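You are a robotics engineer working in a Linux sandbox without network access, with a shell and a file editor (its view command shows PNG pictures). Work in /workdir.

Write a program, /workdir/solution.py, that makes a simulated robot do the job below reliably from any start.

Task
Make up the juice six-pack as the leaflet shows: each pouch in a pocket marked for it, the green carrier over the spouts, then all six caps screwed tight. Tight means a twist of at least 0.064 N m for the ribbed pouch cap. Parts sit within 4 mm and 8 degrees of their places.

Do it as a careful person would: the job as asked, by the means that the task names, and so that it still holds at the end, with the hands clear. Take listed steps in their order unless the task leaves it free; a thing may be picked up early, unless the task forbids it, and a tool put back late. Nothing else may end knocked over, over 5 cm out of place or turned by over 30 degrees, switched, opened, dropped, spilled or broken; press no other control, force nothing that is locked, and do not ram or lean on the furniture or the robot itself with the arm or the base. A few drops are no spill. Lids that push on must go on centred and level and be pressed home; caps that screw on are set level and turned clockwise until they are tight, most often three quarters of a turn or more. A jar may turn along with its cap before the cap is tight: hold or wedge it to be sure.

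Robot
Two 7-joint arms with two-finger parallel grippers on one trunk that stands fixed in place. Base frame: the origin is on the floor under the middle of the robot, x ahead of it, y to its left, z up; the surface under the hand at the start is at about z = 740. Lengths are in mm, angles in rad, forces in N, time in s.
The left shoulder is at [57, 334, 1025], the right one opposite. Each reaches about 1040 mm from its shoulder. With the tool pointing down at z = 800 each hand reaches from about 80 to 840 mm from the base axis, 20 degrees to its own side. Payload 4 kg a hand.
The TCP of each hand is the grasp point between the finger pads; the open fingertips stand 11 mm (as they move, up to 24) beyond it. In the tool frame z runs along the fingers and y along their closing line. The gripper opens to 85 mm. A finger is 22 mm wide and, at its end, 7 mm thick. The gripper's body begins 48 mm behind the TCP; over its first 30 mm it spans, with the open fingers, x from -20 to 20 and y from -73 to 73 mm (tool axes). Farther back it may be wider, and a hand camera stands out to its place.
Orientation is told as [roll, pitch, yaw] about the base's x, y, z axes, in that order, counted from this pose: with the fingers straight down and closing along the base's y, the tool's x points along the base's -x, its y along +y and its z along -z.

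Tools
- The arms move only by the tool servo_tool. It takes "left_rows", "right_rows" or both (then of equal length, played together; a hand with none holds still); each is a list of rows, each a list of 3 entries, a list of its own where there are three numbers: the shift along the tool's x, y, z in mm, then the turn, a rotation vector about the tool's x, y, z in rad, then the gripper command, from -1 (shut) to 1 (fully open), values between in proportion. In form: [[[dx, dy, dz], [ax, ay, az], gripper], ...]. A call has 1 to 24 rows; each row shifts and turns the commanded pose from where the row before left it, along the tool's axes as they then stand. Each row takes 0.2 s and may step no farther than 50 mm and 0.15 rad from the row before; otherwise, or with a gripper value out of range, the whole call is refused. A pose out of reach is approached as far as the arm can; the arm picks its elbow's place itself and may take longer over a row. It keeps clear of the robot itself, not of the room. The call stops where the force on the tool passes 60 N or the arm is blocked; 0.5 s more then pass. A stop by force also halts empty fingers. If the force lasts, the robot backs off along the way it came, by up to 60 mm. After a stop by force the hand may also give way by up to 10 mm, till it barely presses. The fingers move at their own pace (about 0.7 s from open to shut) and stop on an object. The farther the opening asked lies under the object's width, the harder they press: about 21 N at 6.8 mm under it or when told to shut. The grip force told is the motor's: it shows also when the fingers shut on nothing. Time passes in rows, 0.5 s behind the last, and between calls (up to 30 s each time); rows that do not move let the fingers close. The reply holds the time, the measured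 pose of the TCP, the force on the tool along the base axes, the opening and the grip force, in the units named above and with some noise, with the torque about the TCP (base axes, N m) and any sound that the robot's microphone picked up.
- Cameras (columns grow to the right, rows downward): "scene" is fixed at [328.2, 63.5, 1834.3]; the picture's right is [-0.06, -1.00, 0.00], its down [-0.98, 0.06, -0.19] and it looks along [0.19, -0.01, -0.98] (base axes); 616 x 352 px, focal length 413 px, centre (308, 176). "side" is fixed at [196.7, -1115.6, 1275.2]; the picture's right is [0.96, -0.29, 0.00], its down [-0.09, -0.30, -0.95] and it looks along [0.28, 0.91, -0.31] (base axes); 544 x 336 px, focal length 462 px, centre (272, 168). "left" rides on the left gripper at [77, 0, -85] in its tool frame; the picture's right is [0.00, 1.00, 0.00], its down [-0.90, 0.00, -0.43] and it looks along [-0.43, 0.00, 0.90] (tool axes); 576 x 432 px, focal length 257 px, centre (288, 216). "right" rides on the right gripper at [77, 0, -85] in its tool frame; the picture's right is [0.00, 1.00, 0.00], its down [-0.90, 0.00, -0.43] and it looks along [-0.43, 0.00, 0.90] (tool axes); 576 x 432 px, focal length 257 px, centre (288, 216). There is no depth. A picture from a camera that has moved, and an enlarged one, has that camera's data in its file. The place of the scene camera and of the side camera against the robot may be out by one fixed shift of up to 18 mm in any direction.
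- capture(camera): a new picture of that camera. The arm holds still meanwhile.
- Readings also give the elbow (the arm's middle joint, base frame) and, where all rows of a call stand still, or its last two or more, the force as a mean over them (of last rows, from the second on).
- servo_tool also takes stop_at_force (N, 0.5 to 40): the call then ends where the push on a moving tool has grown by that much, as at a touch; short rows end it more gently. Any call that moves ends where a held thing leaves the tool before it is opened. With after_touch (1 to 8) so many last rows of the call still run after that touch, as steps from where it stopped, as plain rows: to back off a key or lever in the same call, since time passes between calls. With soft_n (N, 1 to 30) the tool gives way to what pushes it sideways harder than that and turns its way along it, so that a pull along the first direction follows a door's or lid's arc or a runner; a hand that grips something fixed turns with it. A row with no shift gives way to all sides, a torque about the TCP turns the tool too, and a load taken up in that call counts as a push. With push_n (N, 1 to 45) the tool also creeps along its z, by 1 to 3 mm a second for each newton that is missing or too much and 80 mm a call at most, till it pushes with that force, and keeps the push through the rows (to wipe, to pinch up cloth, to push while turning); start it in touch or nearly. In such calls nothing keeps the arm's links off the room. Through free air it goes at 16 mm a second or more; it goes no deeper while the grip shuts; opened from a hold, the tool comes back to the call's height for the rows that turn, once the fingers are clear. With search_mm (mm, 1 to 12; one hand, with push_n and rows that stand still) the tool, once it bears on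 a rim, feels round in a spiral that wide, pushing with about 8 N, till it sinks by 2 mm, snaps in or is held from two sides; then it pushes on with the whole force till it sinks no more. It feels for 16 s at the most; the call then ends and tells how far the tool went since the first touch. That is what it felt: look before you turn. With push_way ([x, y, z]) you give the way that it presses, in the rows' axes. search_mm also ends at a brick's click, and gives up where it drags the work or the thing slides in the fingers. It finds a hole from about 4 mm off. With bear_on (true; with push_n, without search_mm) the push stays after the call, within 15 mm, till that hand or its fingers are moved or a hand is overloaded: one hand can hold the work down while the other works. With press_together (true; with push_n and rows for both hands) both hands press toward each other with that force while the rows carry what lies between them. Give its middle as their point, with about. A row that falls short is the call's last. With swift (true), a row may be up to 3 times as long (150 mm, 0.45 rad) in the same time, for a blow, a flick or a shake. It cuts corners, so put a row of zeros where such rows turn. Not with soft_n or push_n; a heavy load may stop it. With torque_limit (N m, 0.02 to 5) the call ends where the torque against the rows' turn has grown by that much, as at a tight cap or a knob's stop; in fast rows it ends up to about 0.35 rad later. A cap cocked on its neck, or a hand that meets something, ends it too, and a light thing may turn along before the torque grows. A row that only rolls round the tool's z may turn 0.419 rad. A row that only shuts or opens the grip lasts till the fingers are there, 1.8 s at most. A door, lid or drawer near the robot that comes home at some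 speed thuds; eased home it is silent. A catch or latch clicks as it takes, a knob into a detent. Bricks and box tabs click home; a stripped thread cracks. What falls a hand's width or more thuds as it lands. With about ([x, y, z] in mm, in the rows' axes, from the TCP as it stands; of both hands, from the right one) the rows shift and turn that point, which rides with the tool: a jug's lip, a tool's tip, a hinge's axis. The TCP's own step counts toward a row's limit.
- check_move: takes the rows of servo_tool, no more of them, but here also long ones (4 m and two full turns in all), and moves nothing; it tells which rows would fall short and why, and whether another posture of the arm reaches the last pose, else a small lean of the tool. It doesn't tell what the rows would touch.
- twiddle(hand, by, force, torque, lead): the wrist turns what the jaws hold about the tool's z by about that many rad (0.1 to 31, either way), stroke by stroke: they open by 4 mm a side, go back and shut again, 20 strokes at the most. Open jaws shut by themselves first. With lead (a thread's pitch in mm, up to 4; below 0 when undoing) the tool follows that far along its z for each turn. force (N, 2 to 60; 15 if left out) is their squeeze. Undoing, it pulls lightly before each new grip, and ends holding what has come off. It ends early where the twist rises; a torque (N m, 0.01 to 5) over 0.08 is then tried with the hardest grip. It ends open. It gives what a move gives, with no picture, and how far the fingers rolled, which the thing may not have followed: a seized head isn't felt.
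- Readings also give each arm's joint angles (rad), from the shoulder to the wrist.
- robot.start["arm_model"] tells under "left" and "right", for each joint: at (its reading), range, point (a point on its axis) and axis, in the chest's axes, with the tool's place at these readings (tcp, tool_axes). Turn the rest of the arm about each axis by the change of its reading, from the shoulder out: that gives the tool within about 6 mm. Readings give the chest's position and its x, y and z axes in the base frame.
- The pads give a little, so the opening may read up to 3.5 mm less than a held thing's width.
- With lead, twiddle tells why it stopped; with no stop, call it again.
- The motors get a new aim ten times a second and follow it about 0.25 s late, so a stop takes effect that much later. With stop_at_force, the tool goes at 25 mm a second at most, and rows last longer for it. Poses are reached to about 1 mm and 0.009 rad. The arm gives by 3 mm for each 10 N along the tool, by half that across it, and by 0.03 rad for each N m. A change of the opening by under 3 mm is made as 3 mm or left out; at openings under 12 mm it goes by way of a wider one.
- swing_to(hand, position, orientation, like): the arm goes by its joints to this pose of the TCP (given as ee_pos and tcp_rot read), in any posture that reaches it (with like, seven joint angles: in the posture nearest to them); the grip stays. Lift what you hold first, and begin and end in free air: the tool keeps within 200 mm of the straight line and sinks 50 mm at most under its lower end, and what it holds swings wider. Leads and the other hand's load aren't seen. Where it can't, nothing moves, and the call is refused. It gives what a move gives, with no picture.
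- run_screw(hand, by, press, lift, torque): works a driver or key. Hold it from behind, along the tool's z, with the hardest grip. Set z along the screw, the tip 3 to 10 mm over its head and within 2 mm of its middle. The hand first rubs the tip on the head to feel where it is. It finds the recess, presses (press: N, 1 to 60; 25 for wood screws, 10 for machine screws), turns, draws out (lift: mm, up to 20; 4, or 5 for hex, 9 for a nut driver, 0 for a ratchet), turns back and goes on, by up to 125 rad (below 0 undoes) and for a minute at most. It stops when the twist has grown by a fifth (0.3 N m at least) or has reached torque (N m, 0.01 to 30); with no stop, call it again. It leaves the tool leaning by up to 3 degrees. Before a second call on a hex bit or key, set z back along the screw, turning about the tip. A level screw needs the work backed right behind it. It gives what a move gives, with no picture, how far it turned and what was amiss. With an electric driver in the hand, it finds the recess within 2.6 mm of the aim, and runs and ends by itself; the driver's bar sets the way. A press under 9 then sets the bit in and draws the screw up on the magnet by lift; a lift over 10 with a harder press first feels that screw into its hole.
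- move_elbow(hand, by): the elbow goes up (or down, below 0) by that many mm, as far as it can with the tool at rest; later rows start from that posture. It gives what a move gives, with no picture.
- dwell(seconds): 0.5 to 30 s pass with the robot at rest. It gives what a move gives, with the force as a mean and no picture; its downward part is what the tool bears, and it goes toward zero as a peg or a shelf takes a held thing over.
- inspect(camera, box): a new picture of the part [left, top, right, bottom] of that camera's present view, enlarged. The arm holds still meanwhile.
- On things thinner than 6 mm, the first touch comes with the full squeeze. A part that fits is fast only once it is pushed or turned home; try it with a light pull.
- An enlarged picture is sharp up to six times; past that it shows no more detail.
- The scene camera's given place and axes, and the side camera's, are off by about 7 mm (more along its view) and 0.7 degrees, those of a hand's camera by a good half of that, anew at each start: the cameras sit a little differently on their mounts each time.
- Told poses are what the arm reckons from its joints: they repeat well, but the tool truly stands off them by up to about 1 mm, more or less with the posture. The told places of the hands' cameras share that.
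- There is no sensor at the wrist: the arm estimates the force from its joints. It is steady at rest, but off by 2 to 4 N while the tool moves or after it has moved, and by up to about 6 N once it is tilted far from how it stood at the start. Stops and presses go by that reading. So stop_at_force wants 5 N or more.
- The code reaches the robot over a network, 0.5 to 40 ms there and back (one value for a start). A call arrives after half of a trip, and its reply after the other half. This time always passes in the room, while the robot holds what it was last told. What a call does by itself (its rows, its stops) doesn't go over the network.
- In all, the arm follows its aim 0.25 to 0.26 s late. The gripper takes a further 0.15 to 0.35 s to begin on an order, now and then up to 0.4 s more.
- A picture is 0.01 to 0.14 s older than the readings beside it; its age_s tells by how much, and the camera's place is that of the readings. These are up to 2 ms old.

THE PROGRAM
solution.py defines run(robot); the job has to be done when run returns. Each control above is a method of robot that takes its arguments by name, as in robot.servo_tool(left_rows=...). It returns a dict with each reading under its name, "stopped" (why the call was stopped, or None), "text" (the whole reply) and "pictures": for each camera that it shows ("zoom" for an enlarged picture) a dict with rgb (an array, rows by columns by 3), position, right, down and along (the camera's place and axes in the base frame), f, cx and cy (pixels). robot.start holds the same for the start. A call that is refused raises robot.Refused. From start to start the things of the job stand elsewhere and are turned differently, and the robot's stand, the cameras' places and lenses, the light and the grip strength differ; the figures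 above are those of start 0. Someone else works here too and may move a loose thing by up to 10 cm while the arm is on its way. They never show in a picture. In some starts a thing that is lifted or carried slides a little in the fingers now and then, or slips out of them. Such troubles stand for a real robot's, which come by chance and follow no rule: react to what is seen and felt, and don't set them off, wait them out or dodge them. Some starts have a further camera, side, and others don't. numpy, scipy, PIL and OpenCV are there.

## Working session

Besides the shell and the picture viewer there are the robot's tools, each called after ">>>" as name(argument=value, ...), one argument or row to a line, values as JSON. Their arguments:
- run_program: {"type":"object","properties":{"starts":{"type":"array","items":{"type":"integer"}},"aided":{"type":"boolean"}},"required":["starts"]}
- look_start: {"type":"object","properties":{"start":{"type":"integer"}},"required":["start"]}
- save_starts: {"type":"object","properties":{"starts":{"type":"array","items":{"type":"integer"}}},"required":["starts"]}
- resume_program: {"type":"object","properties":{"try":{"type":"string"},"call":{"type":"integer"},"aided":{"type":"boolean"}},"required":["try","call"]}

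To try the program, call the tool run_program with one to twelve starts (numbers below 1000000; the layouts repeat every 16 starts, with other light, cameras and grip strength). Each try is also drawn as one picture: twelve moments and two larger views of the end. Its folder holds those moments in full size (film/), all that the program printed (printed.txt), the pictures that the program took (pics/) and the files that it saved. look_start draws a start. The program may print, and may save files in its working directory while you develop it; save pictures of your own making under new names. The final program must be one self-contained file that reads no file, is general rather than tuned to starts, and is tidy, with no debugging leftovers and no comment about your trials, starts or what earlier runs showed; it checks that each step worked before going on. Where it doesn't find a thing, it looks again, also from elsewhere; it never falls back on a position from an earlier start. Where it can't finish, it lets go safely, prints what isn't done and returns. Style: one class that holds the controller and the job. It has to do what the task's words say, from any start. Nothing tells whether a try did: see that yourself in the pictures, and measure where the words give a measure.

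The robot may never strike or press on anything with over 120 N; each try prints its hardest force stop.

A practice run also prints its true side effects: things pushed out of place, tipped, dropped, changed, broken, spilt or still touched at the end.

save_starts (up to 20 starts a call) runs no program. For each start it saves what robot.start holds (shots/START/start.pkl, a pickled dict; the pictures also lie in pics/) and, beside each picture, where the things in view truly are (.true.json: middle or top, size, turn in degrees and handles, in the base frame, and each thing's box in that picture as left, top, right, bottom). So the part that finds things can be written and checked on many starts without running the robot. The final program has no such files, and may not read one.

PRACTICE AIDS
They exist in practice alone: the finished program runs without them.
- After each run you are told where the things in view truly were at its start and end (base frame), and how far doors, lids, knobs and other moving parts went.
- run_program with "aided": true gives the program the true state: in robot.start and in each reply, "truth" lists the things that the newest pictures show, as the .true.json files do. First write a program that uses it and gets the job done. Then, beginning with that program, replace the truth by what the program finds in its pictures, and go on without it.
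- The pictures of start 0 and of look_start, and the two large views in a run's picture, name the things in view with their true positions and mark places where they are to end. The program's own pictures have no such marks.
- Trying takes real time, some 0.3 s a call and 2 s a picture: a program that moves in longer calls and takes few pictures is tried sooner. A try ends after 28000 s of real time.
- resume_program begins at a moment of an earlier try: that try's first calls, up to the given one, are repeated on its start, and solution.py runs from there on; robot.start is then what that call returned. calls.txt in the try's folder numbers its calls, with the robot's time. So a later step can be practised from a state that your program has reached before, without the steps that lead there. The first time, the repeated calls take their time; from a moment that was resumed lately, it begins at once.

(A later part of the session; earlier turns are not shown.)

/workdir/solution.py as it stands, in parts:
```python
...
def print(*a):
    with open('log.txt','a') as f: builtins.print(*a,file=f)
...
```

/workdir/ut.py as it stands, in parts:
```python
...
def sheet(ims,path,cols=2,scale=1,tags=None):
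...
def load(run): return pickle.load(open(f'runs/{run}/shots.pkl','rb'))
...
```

```bash
cd /workdir && ls -la . src runs && cat src/a_head.py && cat src/b_ctrl.py
```

```text
.:
total 80
drwxr-xr-x  8 agent agent 4096 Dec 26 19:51 .
drwxr-xr-x 22 root  root  4096 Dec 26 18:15 ..
-rw-r--r--  1 agent agent 1977 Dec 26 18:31 cal0.py
-rw-r--r--  1 agent agent 2344 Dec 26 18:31 cal1.py
-rw-r--r--  1 agent agent 1228 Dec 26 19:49 f0.py
-rw-r--r--  1 agent agent 3881 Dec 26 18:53 lib0.py
-rw-r--r--  1 agent agent  176 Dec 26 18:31 mL.npy
-rw-r--r--  1 agent agent  176 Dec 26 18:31 mR.npy
drwxr-xr-x  2 agent agent 4096 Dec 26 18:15 pics
-rw-r--r--  1 agent agent 1742 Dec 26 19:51 plan_test.py
drwxr-xr-x 14 agent agent 4096 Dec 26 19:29 runs
drwxr-xr-x 18 agent agent 4096 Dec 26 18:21 shots
-rw-r--r--  1 agent agent   59 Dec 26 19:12 sl.sh
-rw-r--r--  1 agent agent 5011 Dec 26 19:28 solution.py
drwxr-xr-x  2 agent agent 4096 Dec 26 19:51 src
drwxr-xr-x  3 agent agent 4096 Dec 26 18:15 start0
-rw-r--r--  1 agent agent  269 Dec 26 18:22 tr.py
-rw-r--r--  1 agent agent 1904 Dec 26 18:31 ut.py
drwxr-xr-x  2 agent agent 4096 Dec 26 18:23 v

runs:
total 56
drwxr-xr-x 14 agent agent 4096 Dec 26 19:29 .
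drwxr-xr-x  8 agent agent 4096 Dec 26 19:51 ..
drwxr-xr-x  4 agent agent 4096 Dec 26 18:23 002_start0
drwxr-xr-x  4 agent agent 4096 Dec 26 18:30 003_start0
drwxr-xr-x  4 agent agent 4096 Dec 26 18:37 004_start0
drwxr-xr-x  4 agent agent 4096 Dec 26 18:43 005_start0
drwxr-xr-x  4 agent agent 4096 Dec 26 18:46 006_start0
drwxr-xr-x  4 agent agent 4096 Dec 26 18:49 007_start0
drwxr-xr-x  4 agent agent 4096 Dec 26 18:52 008_start0
drwxr-xr-x  4 agent agent 4096 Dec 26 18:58 009_start0
drwxr-xr-x  4 agent agent 4096 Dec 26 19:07 010_start0
drwxr-xr-x  4 agent agent 4096 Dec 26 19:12 011_start0
drwxr-xr-x  4 agent agent 4096 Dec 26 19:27 012_start0
drwxr-xr-x  4 agent agent 4096 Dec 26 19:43 013_start0

src:
total 28
drwxr-xr-x 2 agent agent  4096 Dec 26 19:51 .
drwxr-xr-x 8 agent agent  4096 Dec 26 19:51 ..
-rw-r--r-- 1 agent agent  4319 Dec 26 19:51 a_head.py
-rw-r--r-- 1 agent agent 10889 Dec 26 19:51 b_ctrl.py
"""Make up the juice six-pack: pouches into the jig, the carrier over the spouts, six caps tight.

Lengths are in mm and poses are 4 x 4 matrices in the base frame. The frame of a thing has its
origin under the thing's middle and its z upward. A hand's pose is chosen by a heading (the side on
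which its camera rides) and a lean about the closing line, which is what reaches the far pockets.
"""
from types import SimpleNamespace

import cv2
import numpy as np
from scipy import ndimage
from scipy.optimize import least_squares
from scipy.spatial.transform import Rotation

SIDES = {"left": 1, "right": -1}
FLAVOURS = ("kale", "carrot")

# The parts.
GRID = np.array([(x, y, 0.0) for x in (-53, 53) for y in (-58, 0, 58)])  # pockets and holes
GRID_IN_JIG = np.array([0.0, 9.0, 14.0])  # the middle of the pockets' floors
JIG_HEIGHT = 44.0
TRAY_FLOOR = 4.0
SEAM_HEIGHT, FLANGE_HEIGHT, POUCH_HEIGHT = 98.0, 106.0, 124.0
PLATE_THICKNESS = 3.0
CAP_RADIUS, CAP_HEIGHT = 14.0, 19.0
CAP_SET, CAP_HOME = 114.4, 109.9  # a cap's rim over the pouch's foot, set on and screwed home
THREAD_LEAD, THREAD_TURN = 3.0, 3 * np.pi

# Solids for keeping clear: height of the middle, half sizes, rounding of the upright edges.
POUCH_SOLIDS = [(35, (31, 8, 35), 10), (84, (40, 5, 14), 4), (111, (0, 0, 13), 9)]
SOLIDS = {
    "jig": [(22, (106, 97, 22), 0)],
    "carrier": [(1.5, (78, 80, 1.5), 0), (23, (2.5, 55, 20), 0)],
    "fin": [(23, (2.5, 55, 20), 0)],
    "cap": [(9.5, (0, 0, 9.5), CAP_RADIUS)],
    "kale": POUCH_SOLIDS,
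    "carrot": POUCH_SOLIDS,
}

# Grips: the fingertips' height on the thing, the opening to come with, the openings that hold it.
POUCH_GRIP = SimpleNamespace(tips=FLANGE_HEIGHT + 2, opening=32, holds=(4.5, 13))
GRIPS = {
    "kale": POUCH_GRIP,
    "carrot": POUCH_GRIP,
    "carrier": SimpleNamespace(tips=8, opening=32, holds=(2, 8)),
    "cap": SimpleNamespace(tips=3, opening=46, holds=(24, 31)),
}
PINCH = np.array([0.0, 0.0, 16.0])  # the point between the pads that lies on a held thing's axis
LEANS = np.radians(np.arange(0, 46, 5))
HEADINGS = np.radians(np.arange(-180, 180, 10))
STROKE = np.radians(80)
TRAVEL_HEIGHT = 195.0  # of the pinch over the table: clears the finished pack
HOVER = 40.0

# The hand camera in the tool frame; its axes are the picture's right, its down and the view.
CAMERA = np.array([[0, -0.9026, -0.4305, 76.9], [1, 0, 0, 0], [0, -0.4305, 0.9026, -84.7], [0, 0, 0, 1]])


def frame(position=(0, 0, 0), turn=(0, 0, 0)):
    """The pose with this position and rotation vector."""
    pose = np.eye(4)
    pose[:3, :3] = cv2.Rodrigues(np.array(turn, float))[0]
    pose[:3, 3] = position
    return pose


def standing(x, y, z, yaw=0.0):
    return frame((x, y, z), (0, 0, yaw))


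def raised(pose, height):
    return frame((0, 0, height)) @ pose


def placed(pose, points):
    return np.asarray(points, float) @ pose[:3, :3].T + pose[:3, 3]


def turn_of(pose):
    return Rotation.from_matrix(pose[:3, :3]).as_rotvec()


def yaw_of(pose):
    return np.arctan2(pose[1, 0], pose[0, 0])


def apart(a, b):
    """The level distance between two poses."""
    return np.hypot(*(a[:2, 3] - b[:2, 3]))


def wrapped(angle):
    return (angle + np.pi) % (2 * np.pi) - np.pi


def leaning(heading, lean):
    """The tool's axes, pointing down but for the lean, with the pinch at the origin."""
    return frame(turn=(0, 0, heading)) @ frame(turn=(0, -lean, 0)) @ frame(turn=(np.pi, 0, 0)) @ frame(-PINCH)


def grasp(kind, heading, lean):
    """The tool's pose in the frame of a thing that it holds."""
    height = GRIPS[kind].tips + 8 * np.cos(lean) + 11 * np.sin(lean)
    return raised(leaning(heading, lean), height)


def hand_balls(opening):
    """Balls (x, y, z, radius in the tool frame) that cover fingers, wrist and camera."""
    half = opening / 2
    balls = [(x, half + 3.5, z, 4) for x in (-7, 0, 7) for z in (19, 11, 3, -5, -12)]
    balls += [(x, half + 8, z, 7) for x in (-5, 5) for z in (-6, -16, -26)]
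    balls += [(0, half + 18, -38, 14), (0, 48 + half / 4, -58, 14), (0, 25, -62, 22), (0, 42, -82, 18)]
    balls += [(0, 8, -100, 40), (55, 20, -175, 35)]
    balls += [(x, -y, z, r) for x, y, z, r in balls]
    balls += [(0, 0, z, 48) for z in (-145, -190, -235, -280, -315)]
    return np.array(balls + [(83, 0, -98, 24), (55, 0, -110, 15)], float)


class SixPack:
    """The controller of both arms and the job that they do."""

    def __init__(self, robot):
        self.robot = robot
        self.now = robot.start
        self.aim = {hand: self.tool(hand) for hand in SIDES}
        self.opening = {hand: 85.0 for hand in SIDES}
        self.held = {hand: None for hand in SIDES}
        self.mount = {hand: np.zeros(6) for hand in SIDES}
        self.shoulder = {}
        for hand in SIDES:
            model = robot.start["arm_model"][hand]
            shoulder, elbow, wrist = np.array(model["point"])[[1, 3, 5]]
            self.shoulder[hand] = robot.start["chest position"] + shoulder @ robot.start["chest axes"]
            self.arm_length = np.linalg.norm(elbow - shoulder) + np.linalg.norm(wrist - elbow)
            self.hand_length = np.linalg.norm(model["tcp"] - wrist)
        self.at_work = None
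        self.table = 740.0
        self.things = []
        self.jig = self.carrier = self.columns = self.back = None

    # ------------------------------------------------------------------ moving

    def tool(self, hand):
        """The measured pose of a hand."""
        pose = frame(self.now[hand + "_ee_pos"])
        pose[:3, :3] = Rotation.from_euler("xyz", self.now[hand + "_tcp_rot"]).as_matrix() @ np.diag([-1, 1, -1])
        return pose

    @staticmethod
    def heading(hand, pose):
        """A pose's heading, counted within the turn that this hand's wrist can make."""
        middle = -0.7 * SIDES[hand]
        return middle + wrapped(np.arctan2(pose[..., 0, 1], -pose[..., 1, 1]) - middle)

    def legs(self, hand, start, goal, step):
        """The way from pose to pose, as lists of poses that each start and end gently."""
        headings = [self.heading(hand, pose) for pose in (start, goal)]
        points = [placed(pose, PINCH) for pose in (start, goal)]
        first, last = [frame(turn=(0, 0, -h)) @ frame(turn=turn_of(p)) for h, p in zip(headings, (start, goal))]
        lean = turn_of(first.T @ last)
        turn = abs(headings[1] - headings[0]) + np.linalg.norm(lean)
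        rows = 1.5 * max(np.linalg.norm(points[1] - points[0]) / step, turn / 0.14, 0.01)
        count = int(np.ceil(rows / 22))
        eased = np.linspace(0, 1, int(np.ceil(rows / count)) + 1)[1:]
        eased = eased * eased * (3 - 2 * eased)
        return [[standing(*(points[0] + s * (points[1] - points[0])), headings[0] + s * (headings[1] - headings[0]))
                 @ first @ frame(turn=s * lean) @ frame(-PINCH) for s in (leg + eased) / count]
                for leg in range(count)]

    def play(self, hand, steps, **options):
        """Send (pose, opening) steps as the rows of one call. True if they all ran."""
        rows, before = [], self.aim[hand]
        for pose, opening in steps:
            change = np.linalg.inv(before) @ pose
            rows.append([change[:3, 3].tolist(), turn_of(change).tolist(), min(opening / 42.5 - 1, 1.0)])
            before = pose
        self.now = self.robot.servo_tool(**{hand + "_rows": rows}, **options)
        self.opening[hand] = steps[-1][1]
        miss = np.linalg.inv(before) @ self.tool(hand)
        if self.now["stopped"] or np.linalg.norm(miss[:3, 3]) > 5 or np.linalg.norm(turn_of(miss)) > 0.05:
            self.aim[hand] = self.tool(hand)
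            return False
        self.aim[hand] = before @ frame(0.2 * miss[:3, 3], 0.2 * turn_of(miss))
        return True

    def move(self, hand, *goals, step=40, **options):
        """Go through these poses in straight lines. True if the hand got there."""
        calls, start = [[]], self.aim[hand]
        for goal in goals:
            for leg in self.legs(hand, start, goal, step):
                if len(calls[-1]) + len(leg) > 24:
                    calls.append([])
                calls[-1] += [(pose, self.opening[hand]) for pose in leg]
            start = goal
        return all(self.play(hand, steps, **options) for steps in calls)

    def travel(self, hand, goal, height=TRAVEL_HEIGHT, step=40):
        """Go up to a safe height over the table, across, and down to the goal."""
        self.take_turn(hand)
        lifted = [raised(pose, self.table + height - placed(pose, PINCH)[2]) for pose in (self.aim[hand], goal)]
        corners = [high for high, pose in zip(lifted, (self.aim[hand], goal)) if high[2, 3] > pose[2, 3] + 1]
        return self.move(hand, *corners, goal, step=step)

    def lower(self, hand, goal):
        """Feel the way down to the goal. Returns how far above it something stopped the hand."""
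        short = np.inf
        while not self.move(hand, goal, step=6, stop_at_force=6):
            before, short = short, self.tool(hand)[2, 3] - goal[2, 3]
            if short > before - 1 or short < 0.5 or (self.held[hand] and not self.holding(hand)):
                return max(short, 0.0)
        return 0.0

    def jaws(self, hand, opening):
        self.play(hand, [(self.aim[hand], opening)])

    def holding(self, hand, kind=None):
        """Whether the jaws are shut on a thing of the right width."""
        least, most = GRIPS[kind or self.held[hand].kind].holds
        return self.opening[hand] == 0 and least < self.now[hand + "_opening"] < most

    def take_turn(self, hand):
        """Give this hand the room over the job; the other one goes aside."""
        if self.at_work not in (None, hand):
            self.park(self.at_work)
        self.at_work = hand

    def park(self, hand):
        side = SIDES[hand]
        self.opening[hand] = 85
        self.travel(hand, frame((460, side * 480, self.table + 270)) @ leaning(-0.7 * side, 0))
        self.at_work = None

    # ------------------------------------------------------------------ planning

    def room(self, poses, opening, things):
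        """The least gap between the hand at each of these poses and the things or the leaflets."""
        balls = hand_balls(opening)
        points = np.einsum("nij,bj->nbi", poses[:, :3, :3], balls[:, :3]) + poses[:, None, :3, 3]
        gap = np.full(points.shape[:2], np.inf)
        for thing in things:
            local = (points - thing.pose[:3, 3]) @ thing.pose[:3, :3]
            for middle, half, rounding in SOLIDS[thing.kind]:
                out = np.maximum(np.abs(local - (0, 0, middle)) - half, 0)
                level = np.maximum(np.hypot(out[..., 0], out[..., 1]) - rounding, 0)
                gap = np.minimum(gap, np.hypot(level, out[..., 2]))
        if self.back is not None:
            for aside in (-0.7, 0, 0.7):
                foot = np.interp(points[..., 1] + aside * balls[:, 3], *self.back)
                gap = np.minimum(gap, foot + 0.3 * (points[..., 2] - self.table) - points[..., 0])
        return (gap - balls[:, 3]).min(axis=1)

    def strain(self, hand, poses, opening=None, things=()):
        """How unwelcome each pose is to the arm: stretched, twisted or close to things."""
        poses = np.array(poses).reshape(-1, 4, 4)
        wrist = poses[:, :3, 3] - self.hand_length * poses[:, :3, 2] - self.shoulder[hand]
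        slack = self.arm_length - np.linalg.norm(wrist, axis=1)
        twist = np.abs(self.heading(hand, poses) - np.arctan2(wrist[:, 1], wrist[:, 0]) + 0.35 * SIDES[hand])
        cost = (np.maximum(30 - slack, 0) / 12) ** 2 + (twist / 2) ** 2
        cost[(slack < 5) | (slack > 400) | (twist > 2.45)] = np.inf
        able = np.isfinite(cost)
        if opening is not None and able.any():
            room = self.room(poses[able], opening, things)
            cost[able] += np.where(room > 0, (np.maximum(12 - room, 0) / 3) ** 2, np.inf)
        return cost

    def others(self, *left_out):
        return [thing for thing in self.things if not any(thing is other for other in left_out)]

    def strain_at(self, hand, thing, pose, grips, lift, things):
        """The strain of these grips on a thing at this pose, and on the way up from there."""
        poses, opening = pose @ grips, GRIPS[thing.kind].opening
        return (self.strain(hand, poses, opening, things)
                + self.strain(hand, raised(poses, HOVER), opening, things) / 2
                + self.strain(hand, raised(poses, lift)))

    def plan_carry(self, thing, goal, height):
        """The hand, grip and end pose for carrying a pouch or the carrier, its foot at this height."""
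        if thing.kind == "carrier":
            choices = [(frame((0, shift, 0)) @ grasp("carrier", heading, lean), lean + abs(shift) / 80)
                       for heading in (-np.pi / 2, np.pi / 2) for lean in LEANS for shift in (0, -20, 20)]
            rolls = np.radians([0, -2, 2, -4, 4])
        else:
            choices = [(grasp(thing.kind, heading, lean), lean) for heading in HEADINGS for lean in LEANS]
            rolls = [0]
        grips, awkward = map(np.array, zip(*choices))
        things, plans = self.others(thing), []
        for hand in SIDES:
            taking = self.strain_at(hand, thing, thing.pose, grips, height - thing.pose[2, 3], things)
            for about in (0, np.pi):
                for roll in rolls:
                    end = goal @ frame(turn=(0, 0, about)) @ frame((0, 0, 53 * abs(roll)), (0, roll, 0))
                    cost = taking + self.strain_at(hand, thing, end, grips, height - goal[2, 3], things)
                    cost += 3 * awkward + 50 * abs(roll)
                    best = cost.argmin()
                    plans.append(SimpleNamespace(cost=cost[best], hand=hand, grip=grips[best], about=about, roll=roll))
        return min(plans, key=lambda plan: plan.cost)

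    def cap_grips(self, hand, cap, pose, things):
        """For each lean, the strain and heading of the best grip on a cap that stands at this pose."""
        grips = np.array([grasp("cap", heading, lean) for lean in LEANS for heading in HEADINGS])
        lift = self.table + TRAVEL_HEIGHT - 10 - pose[2, 3]
        cost = self.strain_at(hand, cap, pose, grips, lift, things).reshape(len(LEANS), -1)
        return cost.min(axis=1), HEADINGS[cost.argmin(axis=1)]

    def screw_grips(self, hand, pouch, stroke):
        """For each lean, the strain and middle heading of the best stroke at a cap on this pouch."""
        grips = np.array([grasp("cap", heading, lean) for lean in LEANS for heading in HEADINGS])
        poses = frame(placed(pouch.pose, (0, 0, CAP_SET))) @ grips
        things = [thing for thing in self.others(pouch) if thing.kind == "cap" and thing.seat is not pouch]
        fin = SimpleNamespace(kind="fin", pose=self.carrier.pose)
        cost = self.strain(hand, poses, 40, things + [fin]).reshape(len(LEANS), -1)
        each_way = int(round(stroke / 2 / (HEADINGS[1] - HEADINGS[0])))
        cost = ndimage.maximum_filter1d(cost, 2 * each_way + 1, axis=1, mode="wrap")
        cost += self.strain(hand, raised(poses, 50)).reshape(cost.shape) / 2 + 3 * LEANS[:, None]
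        return cost.min(axis=1), HEADINGS[cost.argmin(axis=1)]
```

```bash
cd /workdir && cat ut.py && cat lib0.py && cat tr.py && cat plan_test.py
```

```text
import cv2,numpy as np,pickle
def sheet(ims,path,cols=2,scale=1,tags=None):
    h=max(i.shape[0] for i in ims); w=max(i.shape[1] for i in ims); out=[]
    for k,im in enumerate(ims):
        if im.ndim==2: im=np.dstack([im]*3)
        im=cv2.copyMakeBorder(np.ascontiguousarray(im).astype(np.uint8),0,h-im.shape[0],0,w-im.shape[1],cv2.BORDER_CONSTANT)
        if scale!=1: im=cv2.resize(im,None,fx=scale,fy=scale,interpolation=cv2.INTER_AREA if scale<1 else cv2.INTER_CUBIC)
        if tags: cv2.putText(im,str(tags[k]),(4,16),0,0.5,(255,255,0),1)
        out.append(im)
    while len(out)%cols: out.append(np.zeros_like(out[0]))
    cv2.imwrite(path,np.vstack([np.hstack(out[i:i+cols]) for i in range(0,len(out),cols)])[...,::-1])
def load(run): return pickle.load(open(f'runs/{run}/shots.pkl','rb'))
from scipy.spatial.transform import Rotation as Rot
from scipy.optimize import least_squares
from scipy import ndimage as ndi
def cam(pic,m=np.zeros(6)):
    A=np.array([pic['right'],pic['down'],pic['along']]).T
    u,_,vt=np.linalg.svd(A); A=u@vt
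    return np.array(pic['position'])+A@m[:3], A@Rot.from_rotvec(m[3:6]).as_matrix()
def proj(pic,P,m=np.zeros(6)):
    c,A=cam(pic,m); q=(np.asarray(P,float)-c)@A
    return q[...,:2]/q[...,2:]*pic['f']+[pic['cx']-.5,pic['cy']-.5]
def back(pic,uv,z,m=np.zeros(6)):
    c,A=cam(pic,m); uv=np.asarray(uv,float)
    d=np.concatenate([(uv-[pic['cx']-.5,pic['cy']-.5])/pic['f'],np.ones(uv.shape[:-1]+(1,))],-1)@A.T
    return c+d*((z-c[2])/d[...,2:])
def rect(pic,c,yaw,z,half,res,m=np.zeros(6)):
    a=np.radians(yaw); ex=np.array([np.cos(a),np.sin(a),0]); ey=np.array([-np.sin(a),np.cos(a),0])
    xs=np.arange(-half[0],half[0]+1e-6,res); ys=np.arange(half[1],-half[1]-1e-6,-res)
    P=np.array([c[0],c[1],z])+xs[None,:,None]*ex+ys[:,None,None]*ey
    uv=proj(pic,P,m).astype(np.float32)
    return cv2.remap(pic['rgb'],uv[...,0],uv[...,1],cv2.INTER_CUBIC)
import numpy as np, cv2, pickle
from scipy.spatial.transform import Rotation as Rot
R0=np.diag([-1.,1.,-1.])
def rot_of(rpy): return Rot.from_euler('xyz',rpy).as_matrix()@R0
def ori(yaw,tilt=0): return rot_of([0,-np.radians(tilt),np.radians(yaw)])
class X:
    def __init__(s,robot):
        s.r=robot; s.last=robot.start; s.n=0; s.shots=[]; s.cmd={h:s.pose(h) for h in('left','right')}
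    def pose(s,h): return np.array(s.last[h+'_ee_pos'],float), rot_of(s.last[h+'_tcp_rot'])
    def move(s,h,p,R,g=1,step=45,**kw):
        p0,Ra=s.cmd[h]; p=np.array(p,float)
        rv=Rot.from_matrix(Ra.T@R).as_rotvec()
        n=max(1,int(np.ceil(max(np.linalg.norm(p-p0)/step,np.linalg.norm(rv)/0.14))))
        rows=[];Rc=Ra
        for i in range(n):
            rows.append([list(map(float,Rc.T@(p-p0)/n)),list(map(float,rv/n)),g]); Rc=Rc@Rot.from_rotvec(rv/n).as_matrix()
        for i in range(0,n,24):
            s.last=s.r.servo_tool(**{h+'_rows':rows[i:i+24]},**kw)
        s.cmd[h]=s.pose(h) if s.last['stopped'] else (p,R)
        s.show(h,'move')
        return s.last
    def show(s,h,tag=''):
        L=s.last
        print(tag,h[0],L['time'],L[h+'_ee_pos'],L[h+'_tcp_rot'],'F',L[h+'_force'],'M',L[h+'_moment'],'op',L[h+'_opening'],L[h+'_finger_force'], ' | '.join(l for l in L['text'].split('\n') if not l.startswith(('left','right','time','chest'))).replace('; the commanded pose now lies on the row\'s line, as far along as the tool got',''))
    def grip(s,h,g,n=1):
        s.last=s.r.servo_tool(**{h+'_rows':[[[0,0,0],[0,0,0],g]]*n}); s.show(h,'grip')
    def shot(s,h,tag,box=None):
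        r=s.r.capture(camera=h) if box is None else s.r.inspect(camera=h,box=box)
        pic=r['pictures'][h if box is None else 'zoom']
        s.shots.append(dict(tag=tag,cam=h,pic=pic,read={k:v for k,v in s.last.items() if k not in('pictures',)},reply={k:v for k,v in r.items() if k!='pictures'}))
        return r
    def save(s): pickle.dump(s.shots,open('shots.pkl','wb'))
def lean(a,t):
    a=np.radians(a);t=np.radians(t)
    z=np.array([np.sin(t)*np.cos(a),np.sin(t)*np.sin(a),-np.cos(t)]); x=np.array([np.cos(t)*np.cos(a),np.cos(t)*np.sin(a),np.sin(t)])
    return np.array([x,np.cross(z,x),z]).T
def G(w): return float(np.clip(w/42.5-1,-1,1))
def things(r,name): return [t for t in r['truth'] if name in t['name']]
def tshow(r,name): print('   TRUTH',[(t['name'].split()[1],t['centre'],t['yaw'],t['tilt']) for t in things(r,name)])

up=np.array([0,0,1.])
def frame(t):
    a=np.radians(t['yaw']); return np.array(t['centre'][:2]+[0]),np.array([np.cos(a),np.sin(a),0]),np.array([-np.sin(a),np.cos(a),0])
import builtins
def print(*a):
    with open('log.txt','a') as f: builtins.print(*a,file=f)
def capz(r): print('   CAP',[(t['centre'],t['yaw'],t['tilt'],t['foot_top_z'],{k:v for k,v in t.items() if k not in('name','centre','yaw','tilt','foot_top_z','size')}) for t in things(r,'ribbed') if t['centre'][2]>800], [(t['centre'][:2],t['yaw']) for t in things(r,'unc')+things(r,'jig')])
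def fetch(x,h,c,R,off,zt=745):
    c=np.array([*c,0.])
    x.move(h,c+up*950-R@off,R,G(50))
    for k in range(5):
        for i in range(6):
            x.move(h,c+up*800-R@off,R,G(50)); r=x.shot(h,'pre')
            n=np.array(min([t for t in things(r,'ribbed') if t['centre'][2]<760],key=lambda t:np.hypot(*(t['centre'][:2]-c[:2])))['centre'][:2]+[0])
            d=np.linalg.norm(n-c); c=n
            if d<1: break
        x.move(h,c+up*zt-R@off,R,G(50),step=15); x.grip(h,-1); x.shot(h,'shut')
        if x.last[h+'_opening']>20:
            x.move(h,c+up*930-R@off,R,-1,step=30); r=x.shot(h,'lift'); capz(r)
            if x.last[h+'_opening']>20: return
        x.move(h,c+up*900-R@off,R,G(50)); r=x.shot(h,'pre')
        c=np.array(min([t for t in things(r,'ribbed') if t['centre'][2]<760],key=lambda t:np.hypot(*(t['centre'][:2]-c[:2])))['centre'][:2]+[0])
    raise SystemExit
import json,glob
def truth(i):
    out=[]
    for f in sorted(glob.glob(f'shots/{i}/pics/*.true.json')):
        for t in json.load(open(f))['things']:
            if not any(o['name']==t['name'] and o['centre']==t['centre'] for o in out): out.append(t)
    return out
import pickle,sys,time
exec(open('src/a_head.py').read()+open('src/b_ctrl.py').read())
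from tr import truth
def setup(i):
    s=pickle.load(open(f'shots/{i}/start.pkl','rb')); S=SixPack(SimpleNamespace(start=s))
    for t in truth(i):
        k={'pouch jig':'jig','pouch carrier':'carrier','ribbed pouch cap':'cap','uncapped kale pouch':'kale','uncapped carrot pouch':'carrot'}.get(t['name'])
        if k: S.things.append(SimpleNamespace(kind=k,seat=None,pose=standing(*t['centre'][:2],t['foot_top_z'][0],0 if k=='cap' else np.radians(t['yaw']))))
    S.jig=[t for t in S.things if t.kind=='jig'][0]; S.carrier=[t for t in S.things if t.kind=='carrier'][0]
    return S
dg=lambda a:int(round(np.degrees(a)))
if __name__=='__main__':
  for i in range(16):
    S=setup(i); out=[]; t0=time.time()
    P=sorted([t for t in S.things if t.kind=='kale'],key=lambda t:-t.pose[0,3])+sorted([t for t in S.things if t.kind=='carrot'],key=lambda t:-t.pose[0,3])
    for p,g in zip(P,GRID):
        goal=S.jig.pose@frame(g+GRID_IN_JIG); pl=S.plan_carry(p,goal,890); p.pose=goal
        out.append(f"{pl.hand[0]}{dg(np.arccos(-pl.grip[2,2]))}/{pl.cost:.0f}")
    goal=S.jig.pose@frame(GRID_IN_JIG+[0,0,106]); pl=S.plan_carry(S.carrier,goal,890); S.carrier.pose=goal
    out.append(f"| C {pl.hand[0]} lean{dg(np.arccos(-pl.grip[2,2]))} roll{dg(pl.roll)} {pl.cost:.0f} |")
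    for p in P:
        out.append(' '.join(f"{h[0]}{dg(LEANS[c.argmin()])}/{c.min():.0f}" for h in SIDES for c in [S.screw_grips(h,p,STROKE)[0]])+';')
    out.append('|')
    for c in [t for t in S.things if t.kind=='cap']:
        k=S.cap_grips('left',c,c.pose,S.others(c))[0]; out.append(f"{k.min():.0f}@{dg(LEANS[k.argmin()])}")
    print(i,' '.join(out),round(time.time()-t0,1))
```

View /workdir/start0/pics/000_scene.png

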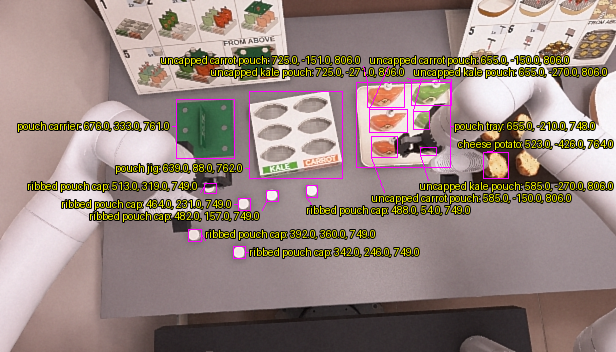

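```bash
cd /workdir && python3 -c "
import pickle
from ut import *
ims=[];tags=[]
for i in range(16):
    s=pickle.load(open(f'shots/{i}/start.pkl','rb'))
    ims.append(s['pictures']['scene']['rgb'][20:260,120:520]);tags.append(i)
sheet(ims,'v/a.png',4,1,tags)
ims=[];tags=[]
for i in [0,1,3,13]:
    s=pickle.load(open(f'shots/{i}/start.pkl','rb'))
    for h in ('left','right'): ims.append(s['pictures'][h]['rgb']);tags.append(f'{i}{h}')
sheet(ims,'v/b.png',2,0.9,tags)
"; cat solution.py; ls shots/0 shots/0/pics; python3 -c "
import json;print(json.dumps(json.load(open('/workdir/shots/0/pics/000_left.true.json')))[:3000])"
```

```text
import numpy as np, cv2, pickle
from scipy.spatial.transform import Rotation as Rot
R0=np.diag([-1.,1.,-1.])
def rot_of(rpy): return Rot.from_euler('xyz',rpy).as_matrix()@R0
def ori(yaw,tilt=0): return rot_of([0,-np.radians(tilt),np.radians(yaw)])
class X:
    def __init__(s,robot):
        s.r=robot; s.last=robot.start; s.n=0; s.shots=[]; s.cmd={h:s.pose(h) for h in('left','right')}
    def pose(s,h): return np.array(s.last[h+'_ee_pos'],float), rot_of(s.last[h+'_tcp_rot'])
    def move(s,h,p,R,g=1,step=45,**kw):
        p0,Ra=s.cmd[h]; p=np.array(p,float)
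        rv=Rot.from_matrix(Ra.T@R).as_rotvec()
        n=max(1,int(np.ceil(max(np.linalg.norm(p-p0)/step,np.linalg.norm(rv)/0.14))))
        rows=[];Rc=Ra
        for i in range(n):
            rows.append([list(map(float,Rc.T@(p-p0)/n)),list(map(float,rv/n)),g]); Rc=Rc@Rot.from_rotvec(rv/n).as_matrix()
        for i in range(0,n,24):
            s.last=s.r.servo_tool(**{h+'_rows':rows[i:i+24]},**kw)
        s.cmd[h]=s.pose(h) if s.last['stopped'] else (p,R)
        s.show(h,'move')
        return s.last
    def show(s,h,tag=''):
        L=s.last
        print(tag,h[0],L['time'],L[h+'_ee_pos'],L[h+'_tcp_rot'],'F',L[h+'_force'],'M',L[h+'_moment'],'op',L[h+'_opening'],L[h+'_finger_force'], ' | '.join(l for l in L['text'].split('\n') if not l.startswith(('left','right','time','chest'))).replace('; the commanded pose now lies on the row\'s line, as far along as the tool got',''))
    def grip(s,h,g,n=1):
        s.last=s.r.servo_tool(**{h+'_rows':[[[0,0,0],[0,0,0],g]]*n}); s.show(h,'grip')
    def shot(s,h,tag,box=None):
        r=s.r.capture(camera=h) if box is None else s.r.inspect(camera=h,box=box)
        pic=r['pictures'][h if box is None else 'zoom']
        s.shots.append(dict(tag=tag,cam=h,pic=pic,read={k:v for k,v in s.last.items() if k not in('pictures',)},reply={k:v for k,v in r.items() if k!='pictures'}))
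        return r
    def save(s): pickle.dump(s.shots,open('shots.pkl','wb'))
def lean(a,t):
    a=np.radians(a);t=np.radians(t)
    z=np.array([np.sin(t)*np.cos(a),np.sin(t)*np.sin(a),-np.cos(t)]); x=np.array([np.cos(t)*np.cos(a),np.cos(t)*np.sin(a),np.sin(t)])
    return np.array([x,np.cross(z,x),z]).T
def G(w): return float(np.clip(w/42.5-1,-1,1))
def things(r,name): return [t for t in r['truth'] if name in t['name']]
def tshow(r,name): print('   TRUTH',[(t['name'].split()[1],t['centre'],t['yaw'],t['tilt']) for t in things(r,name)])

up=np.array([0,0,1.])
def frame(t):
    a=np.radians(t['yaw']); return np.array(t['centre'][:2]+[0]),np.array([np.cos(a),np.sin(a),0]),np.array([-np.sin(a),np.cos(a),0])
import builtins
def print(*a):
    with open('log.txt','a') as f: builtins.print(*a,file=f)
def capz(r): print('   CAP',[(t['centre'],t['yaw'],t['tilt'],t['foot_top_z'],{k:v for k,v in t.items() if k not in('name','centre','yaw','tilt','foot_top_z','size')}) for t in things(r,'ribbed') if t['centre'][2]>800], [(t['centre'][:2],t['yaw']) for t in things(r,'unc')+things(r,'jig')])
def fetch(x,h,c,R,off,zt=745):
    c=np.array([*c,0.])
    x.move(h,c+up*950-R@off,R,G(50))
    for k in range(5):
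        for i in range(6):
            x.move(h,c+up*800-R@off,R,G(50)); r=x.shot(h,'pre')
            n=np.array(min([t for t in things(r,'ribbed') if t['centre'][2]<760],key=lambda t:np.hypot(*(t['centre'][:2]-c[:2])))['centre'][:2]+[0])
            d=np.linalg.norm(n-c); c=n
            if d<1: break
        x.move(h,c+up*zt-R@off,R,G(50),step=15); x.grip(h,-1); x.shot(h,'shut')
        if x.last[h+'_opening']>20:
            x.move(h,c+up*930-R@off,R,-1,step=30); r=x.shot(h,'lift'); capz(r)
            if x.last[h+'_opening']>20: return
        x.move(h,c+up*900-R@off,R,G(50)); r=x.shot(h,'pre')
        c=np.array(min([t for t in things(r,'ribbed') if t['centre'][2]<760],key=lambda t:np.hypot(*(t['centre'][:2]-c[:2])))['centre'][:2]+[0])
    raise SystemExit
def run(robot):
    x=X(robot); h='left'; x.show=lambda *a:None
    try:
        q=np.array([585,137,0.]); zb=868.4
        def pose(az,zb,dz=0,tilt=15):
            R=lean(az,tilt); t=np.radians(tilt)
            return q+up*(zb+2+23.7*np.cos(t)+11*np.sin(t)+dz),R
        x.grip(h,G(40))
        x.move(h,*pose(0,zb,30),G(40)); x.move(h,*pose(0,zb),G(40))
        for k in range(44):
            tq=(0.08,0.12,0.16)[k%3]
            x.move(h,*pose(9,zb),G(40))
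            y0=x.last[h+'_tcp_rot'][2]; t0=x.last['time']
            x.last=robot.twiddle(hand=h,by=0.3,lead=3,torque=tq); x.cmd[h]=x.pose(h)
            d=(y0-x.last[h+'_tcp_rot'][2]+np.pi)%(2*np.pi)-np.pi
            r=robot.capture(camera=h); c=[t for t in things(r,'ribbed') if t['centre'][2]>800][0]; p=min(things(r,'kale'),key=lambda t:t['centre'][0])
            print(k,tq,round(d,2),round(x.last['time']-t0,1),x.last.get('fingers rolled'),x.last.get('strokes'),x.last['stopped'],c['centre'],c['tilt'],(c['yaw']-p['yaw'])%360,p['yaw'])
            zb=max(864,zb-0.3*3/2/np.pi)
        print(x.last['text'][-300:], list(x.last))
    finally:
        x.save()
shots/0:
pics
start.pkl

shots/0/pics:
000_left.json
000_left.png
000_left.true.json
000_right.json
000_right.png
000_right.true.json
000_scene.json
000_scene.png
000_scene.true.json
000_side.json
000_side.png
000_side.true.json
{"time_s": 0.0, "things": [{"name": "pouch jig", "centre": [639.0, 88.0, 762.0], "size": [212.0, 194.0, 44.0], "yaw": -83.0, "tilt": 0, "foot_top_z": [740.0, 784.0], "box": [77, 192, 250, 313]}, {"name": "uncapped kale pouch", "centre": [585.0, -270.0, 806.0], "size": [88.0, 36.0, 124.0], "yaw": -87.0, "tilt": 0, "foot_top_z": [744.0, 868.0]}, {"name": "uncapped kale pouch", "centre": [655.0, -270.0, 806.0], "size": [88.0, 36.0, 124.0], "yaw": -92.0, "tilt": 0, "foot_top_z": [744.0, 868.0]}, {"name": "uncapped kale pouch", "centre": [725.0, -271.0, 806.0], "size": [88.0, 36.0, 124.0], "yaw": -89.0, "tilt": 0, "foot_top_z": [744.0, 868.0]}, {"name": "uncapped carrot pouch", "centre": [585.0, -150.0, 806.0], "size": [88.0, 36.0, 124.0], "yaw": -93.0, "tilt": 0, "foot_top_z": [744.0, 868.0], "box": [0, 215, 50, 255]}, {"name": "uncapped carrot pouch", "centre": [655.0, -150.0, 806.0], "size": [88.0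, 36.0, 124.0], "yaw": -88.0, "tilt": 0, "foot_top_z": [744.0, 868.0], "box": [0, 252, 65, 300]}, {"name": "uncapped carrot pouch", "centre": [725.0, -151.0, 806.0], "size": [88.0, 36.0, 124.0], "yaw": -90.0, "tilt": 0, "foot_top_z": [744.0, 868.0], "box": [0, 285, 79, 345]}, {"name": "pouch carrier", "centre": [676.0, 333.0, 761.0], "size": [156.0, 160.0, 43.0], "yaw": -89.0, "tilt": 0, "foot_top_z": [740.0, 783.0], "box": [276, 229, 370, 309]}, {"name": "ribbed pouch cap", "centre": [488.0, 54.0, 749.0], "size": [28.0, 28.0, 19.0], "yaw": -126.0, "tilt": 0, "foot_top_z": [740.0, 759.0], "box": [122, 155, 149, 177]}, {"name": "ribbed pouch cap", "centre": [464.0, 231.0, 749.0], "size": [28.0, 28.0, 19.0], "yaw": 114.0, "tilt": 0, "foot_top_z": [740.0, 759.0], "box": [247, 138, 268, 160]}, {"name": "ribbed pouch cap", "centre": [513.0, 319.0, 749.0], "size": [28.0, 28.0, 19.0], "yaw": -79.0, "tilt": 0, "foot_top_z": [740.0, 759.0], "box": [308, 172, 328, 193]}, {"name": "ribbed pouch cap", "centre": [392.0, 360.0, 749.0], "size": [28.0, 28.0, 19.0], "yaw": -148.0, "tilt": 0, "foot_top_z": [740.0, 759.0], "box": [342, 80, 367, 105]}, {"name": "ribbed pouch cap", "centre": [482.0, 157.0, 749.0], "size": [28.0, 28.0, 19.0], "yaw": 132.0, "tilt": 0, "foot_top_z": [740.0, 759.0], "box": [195, 151, 218, 173]}, {"name": "ribbed pouch cap", "centre": [342.0, 246.0, 749.0], "size": [28.0, 28.0, 19.0], "yaw": -44.0, "tilt": 0, "foot_top_z": [740.0, 759.0], "box": [252, 30, 277, 60]}, {"name": "pouch tray", "centre": [655.0, -210.0, 748.0], "size": [255.0, 225.0, 16.0], "yaw": -90.0, "tilt": 0, "foot_top_z": [740.0, 756.0], "box": [0, 201, 97, 313]}, {"name": "cheese potato", "centre": [523.0, -426.0, 764.0], "size": [67.0, 53.0, 40.0], "yaw": 1.0, "tilt": 0, "foot_top_z": [744.0,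 783.0]}]}
```

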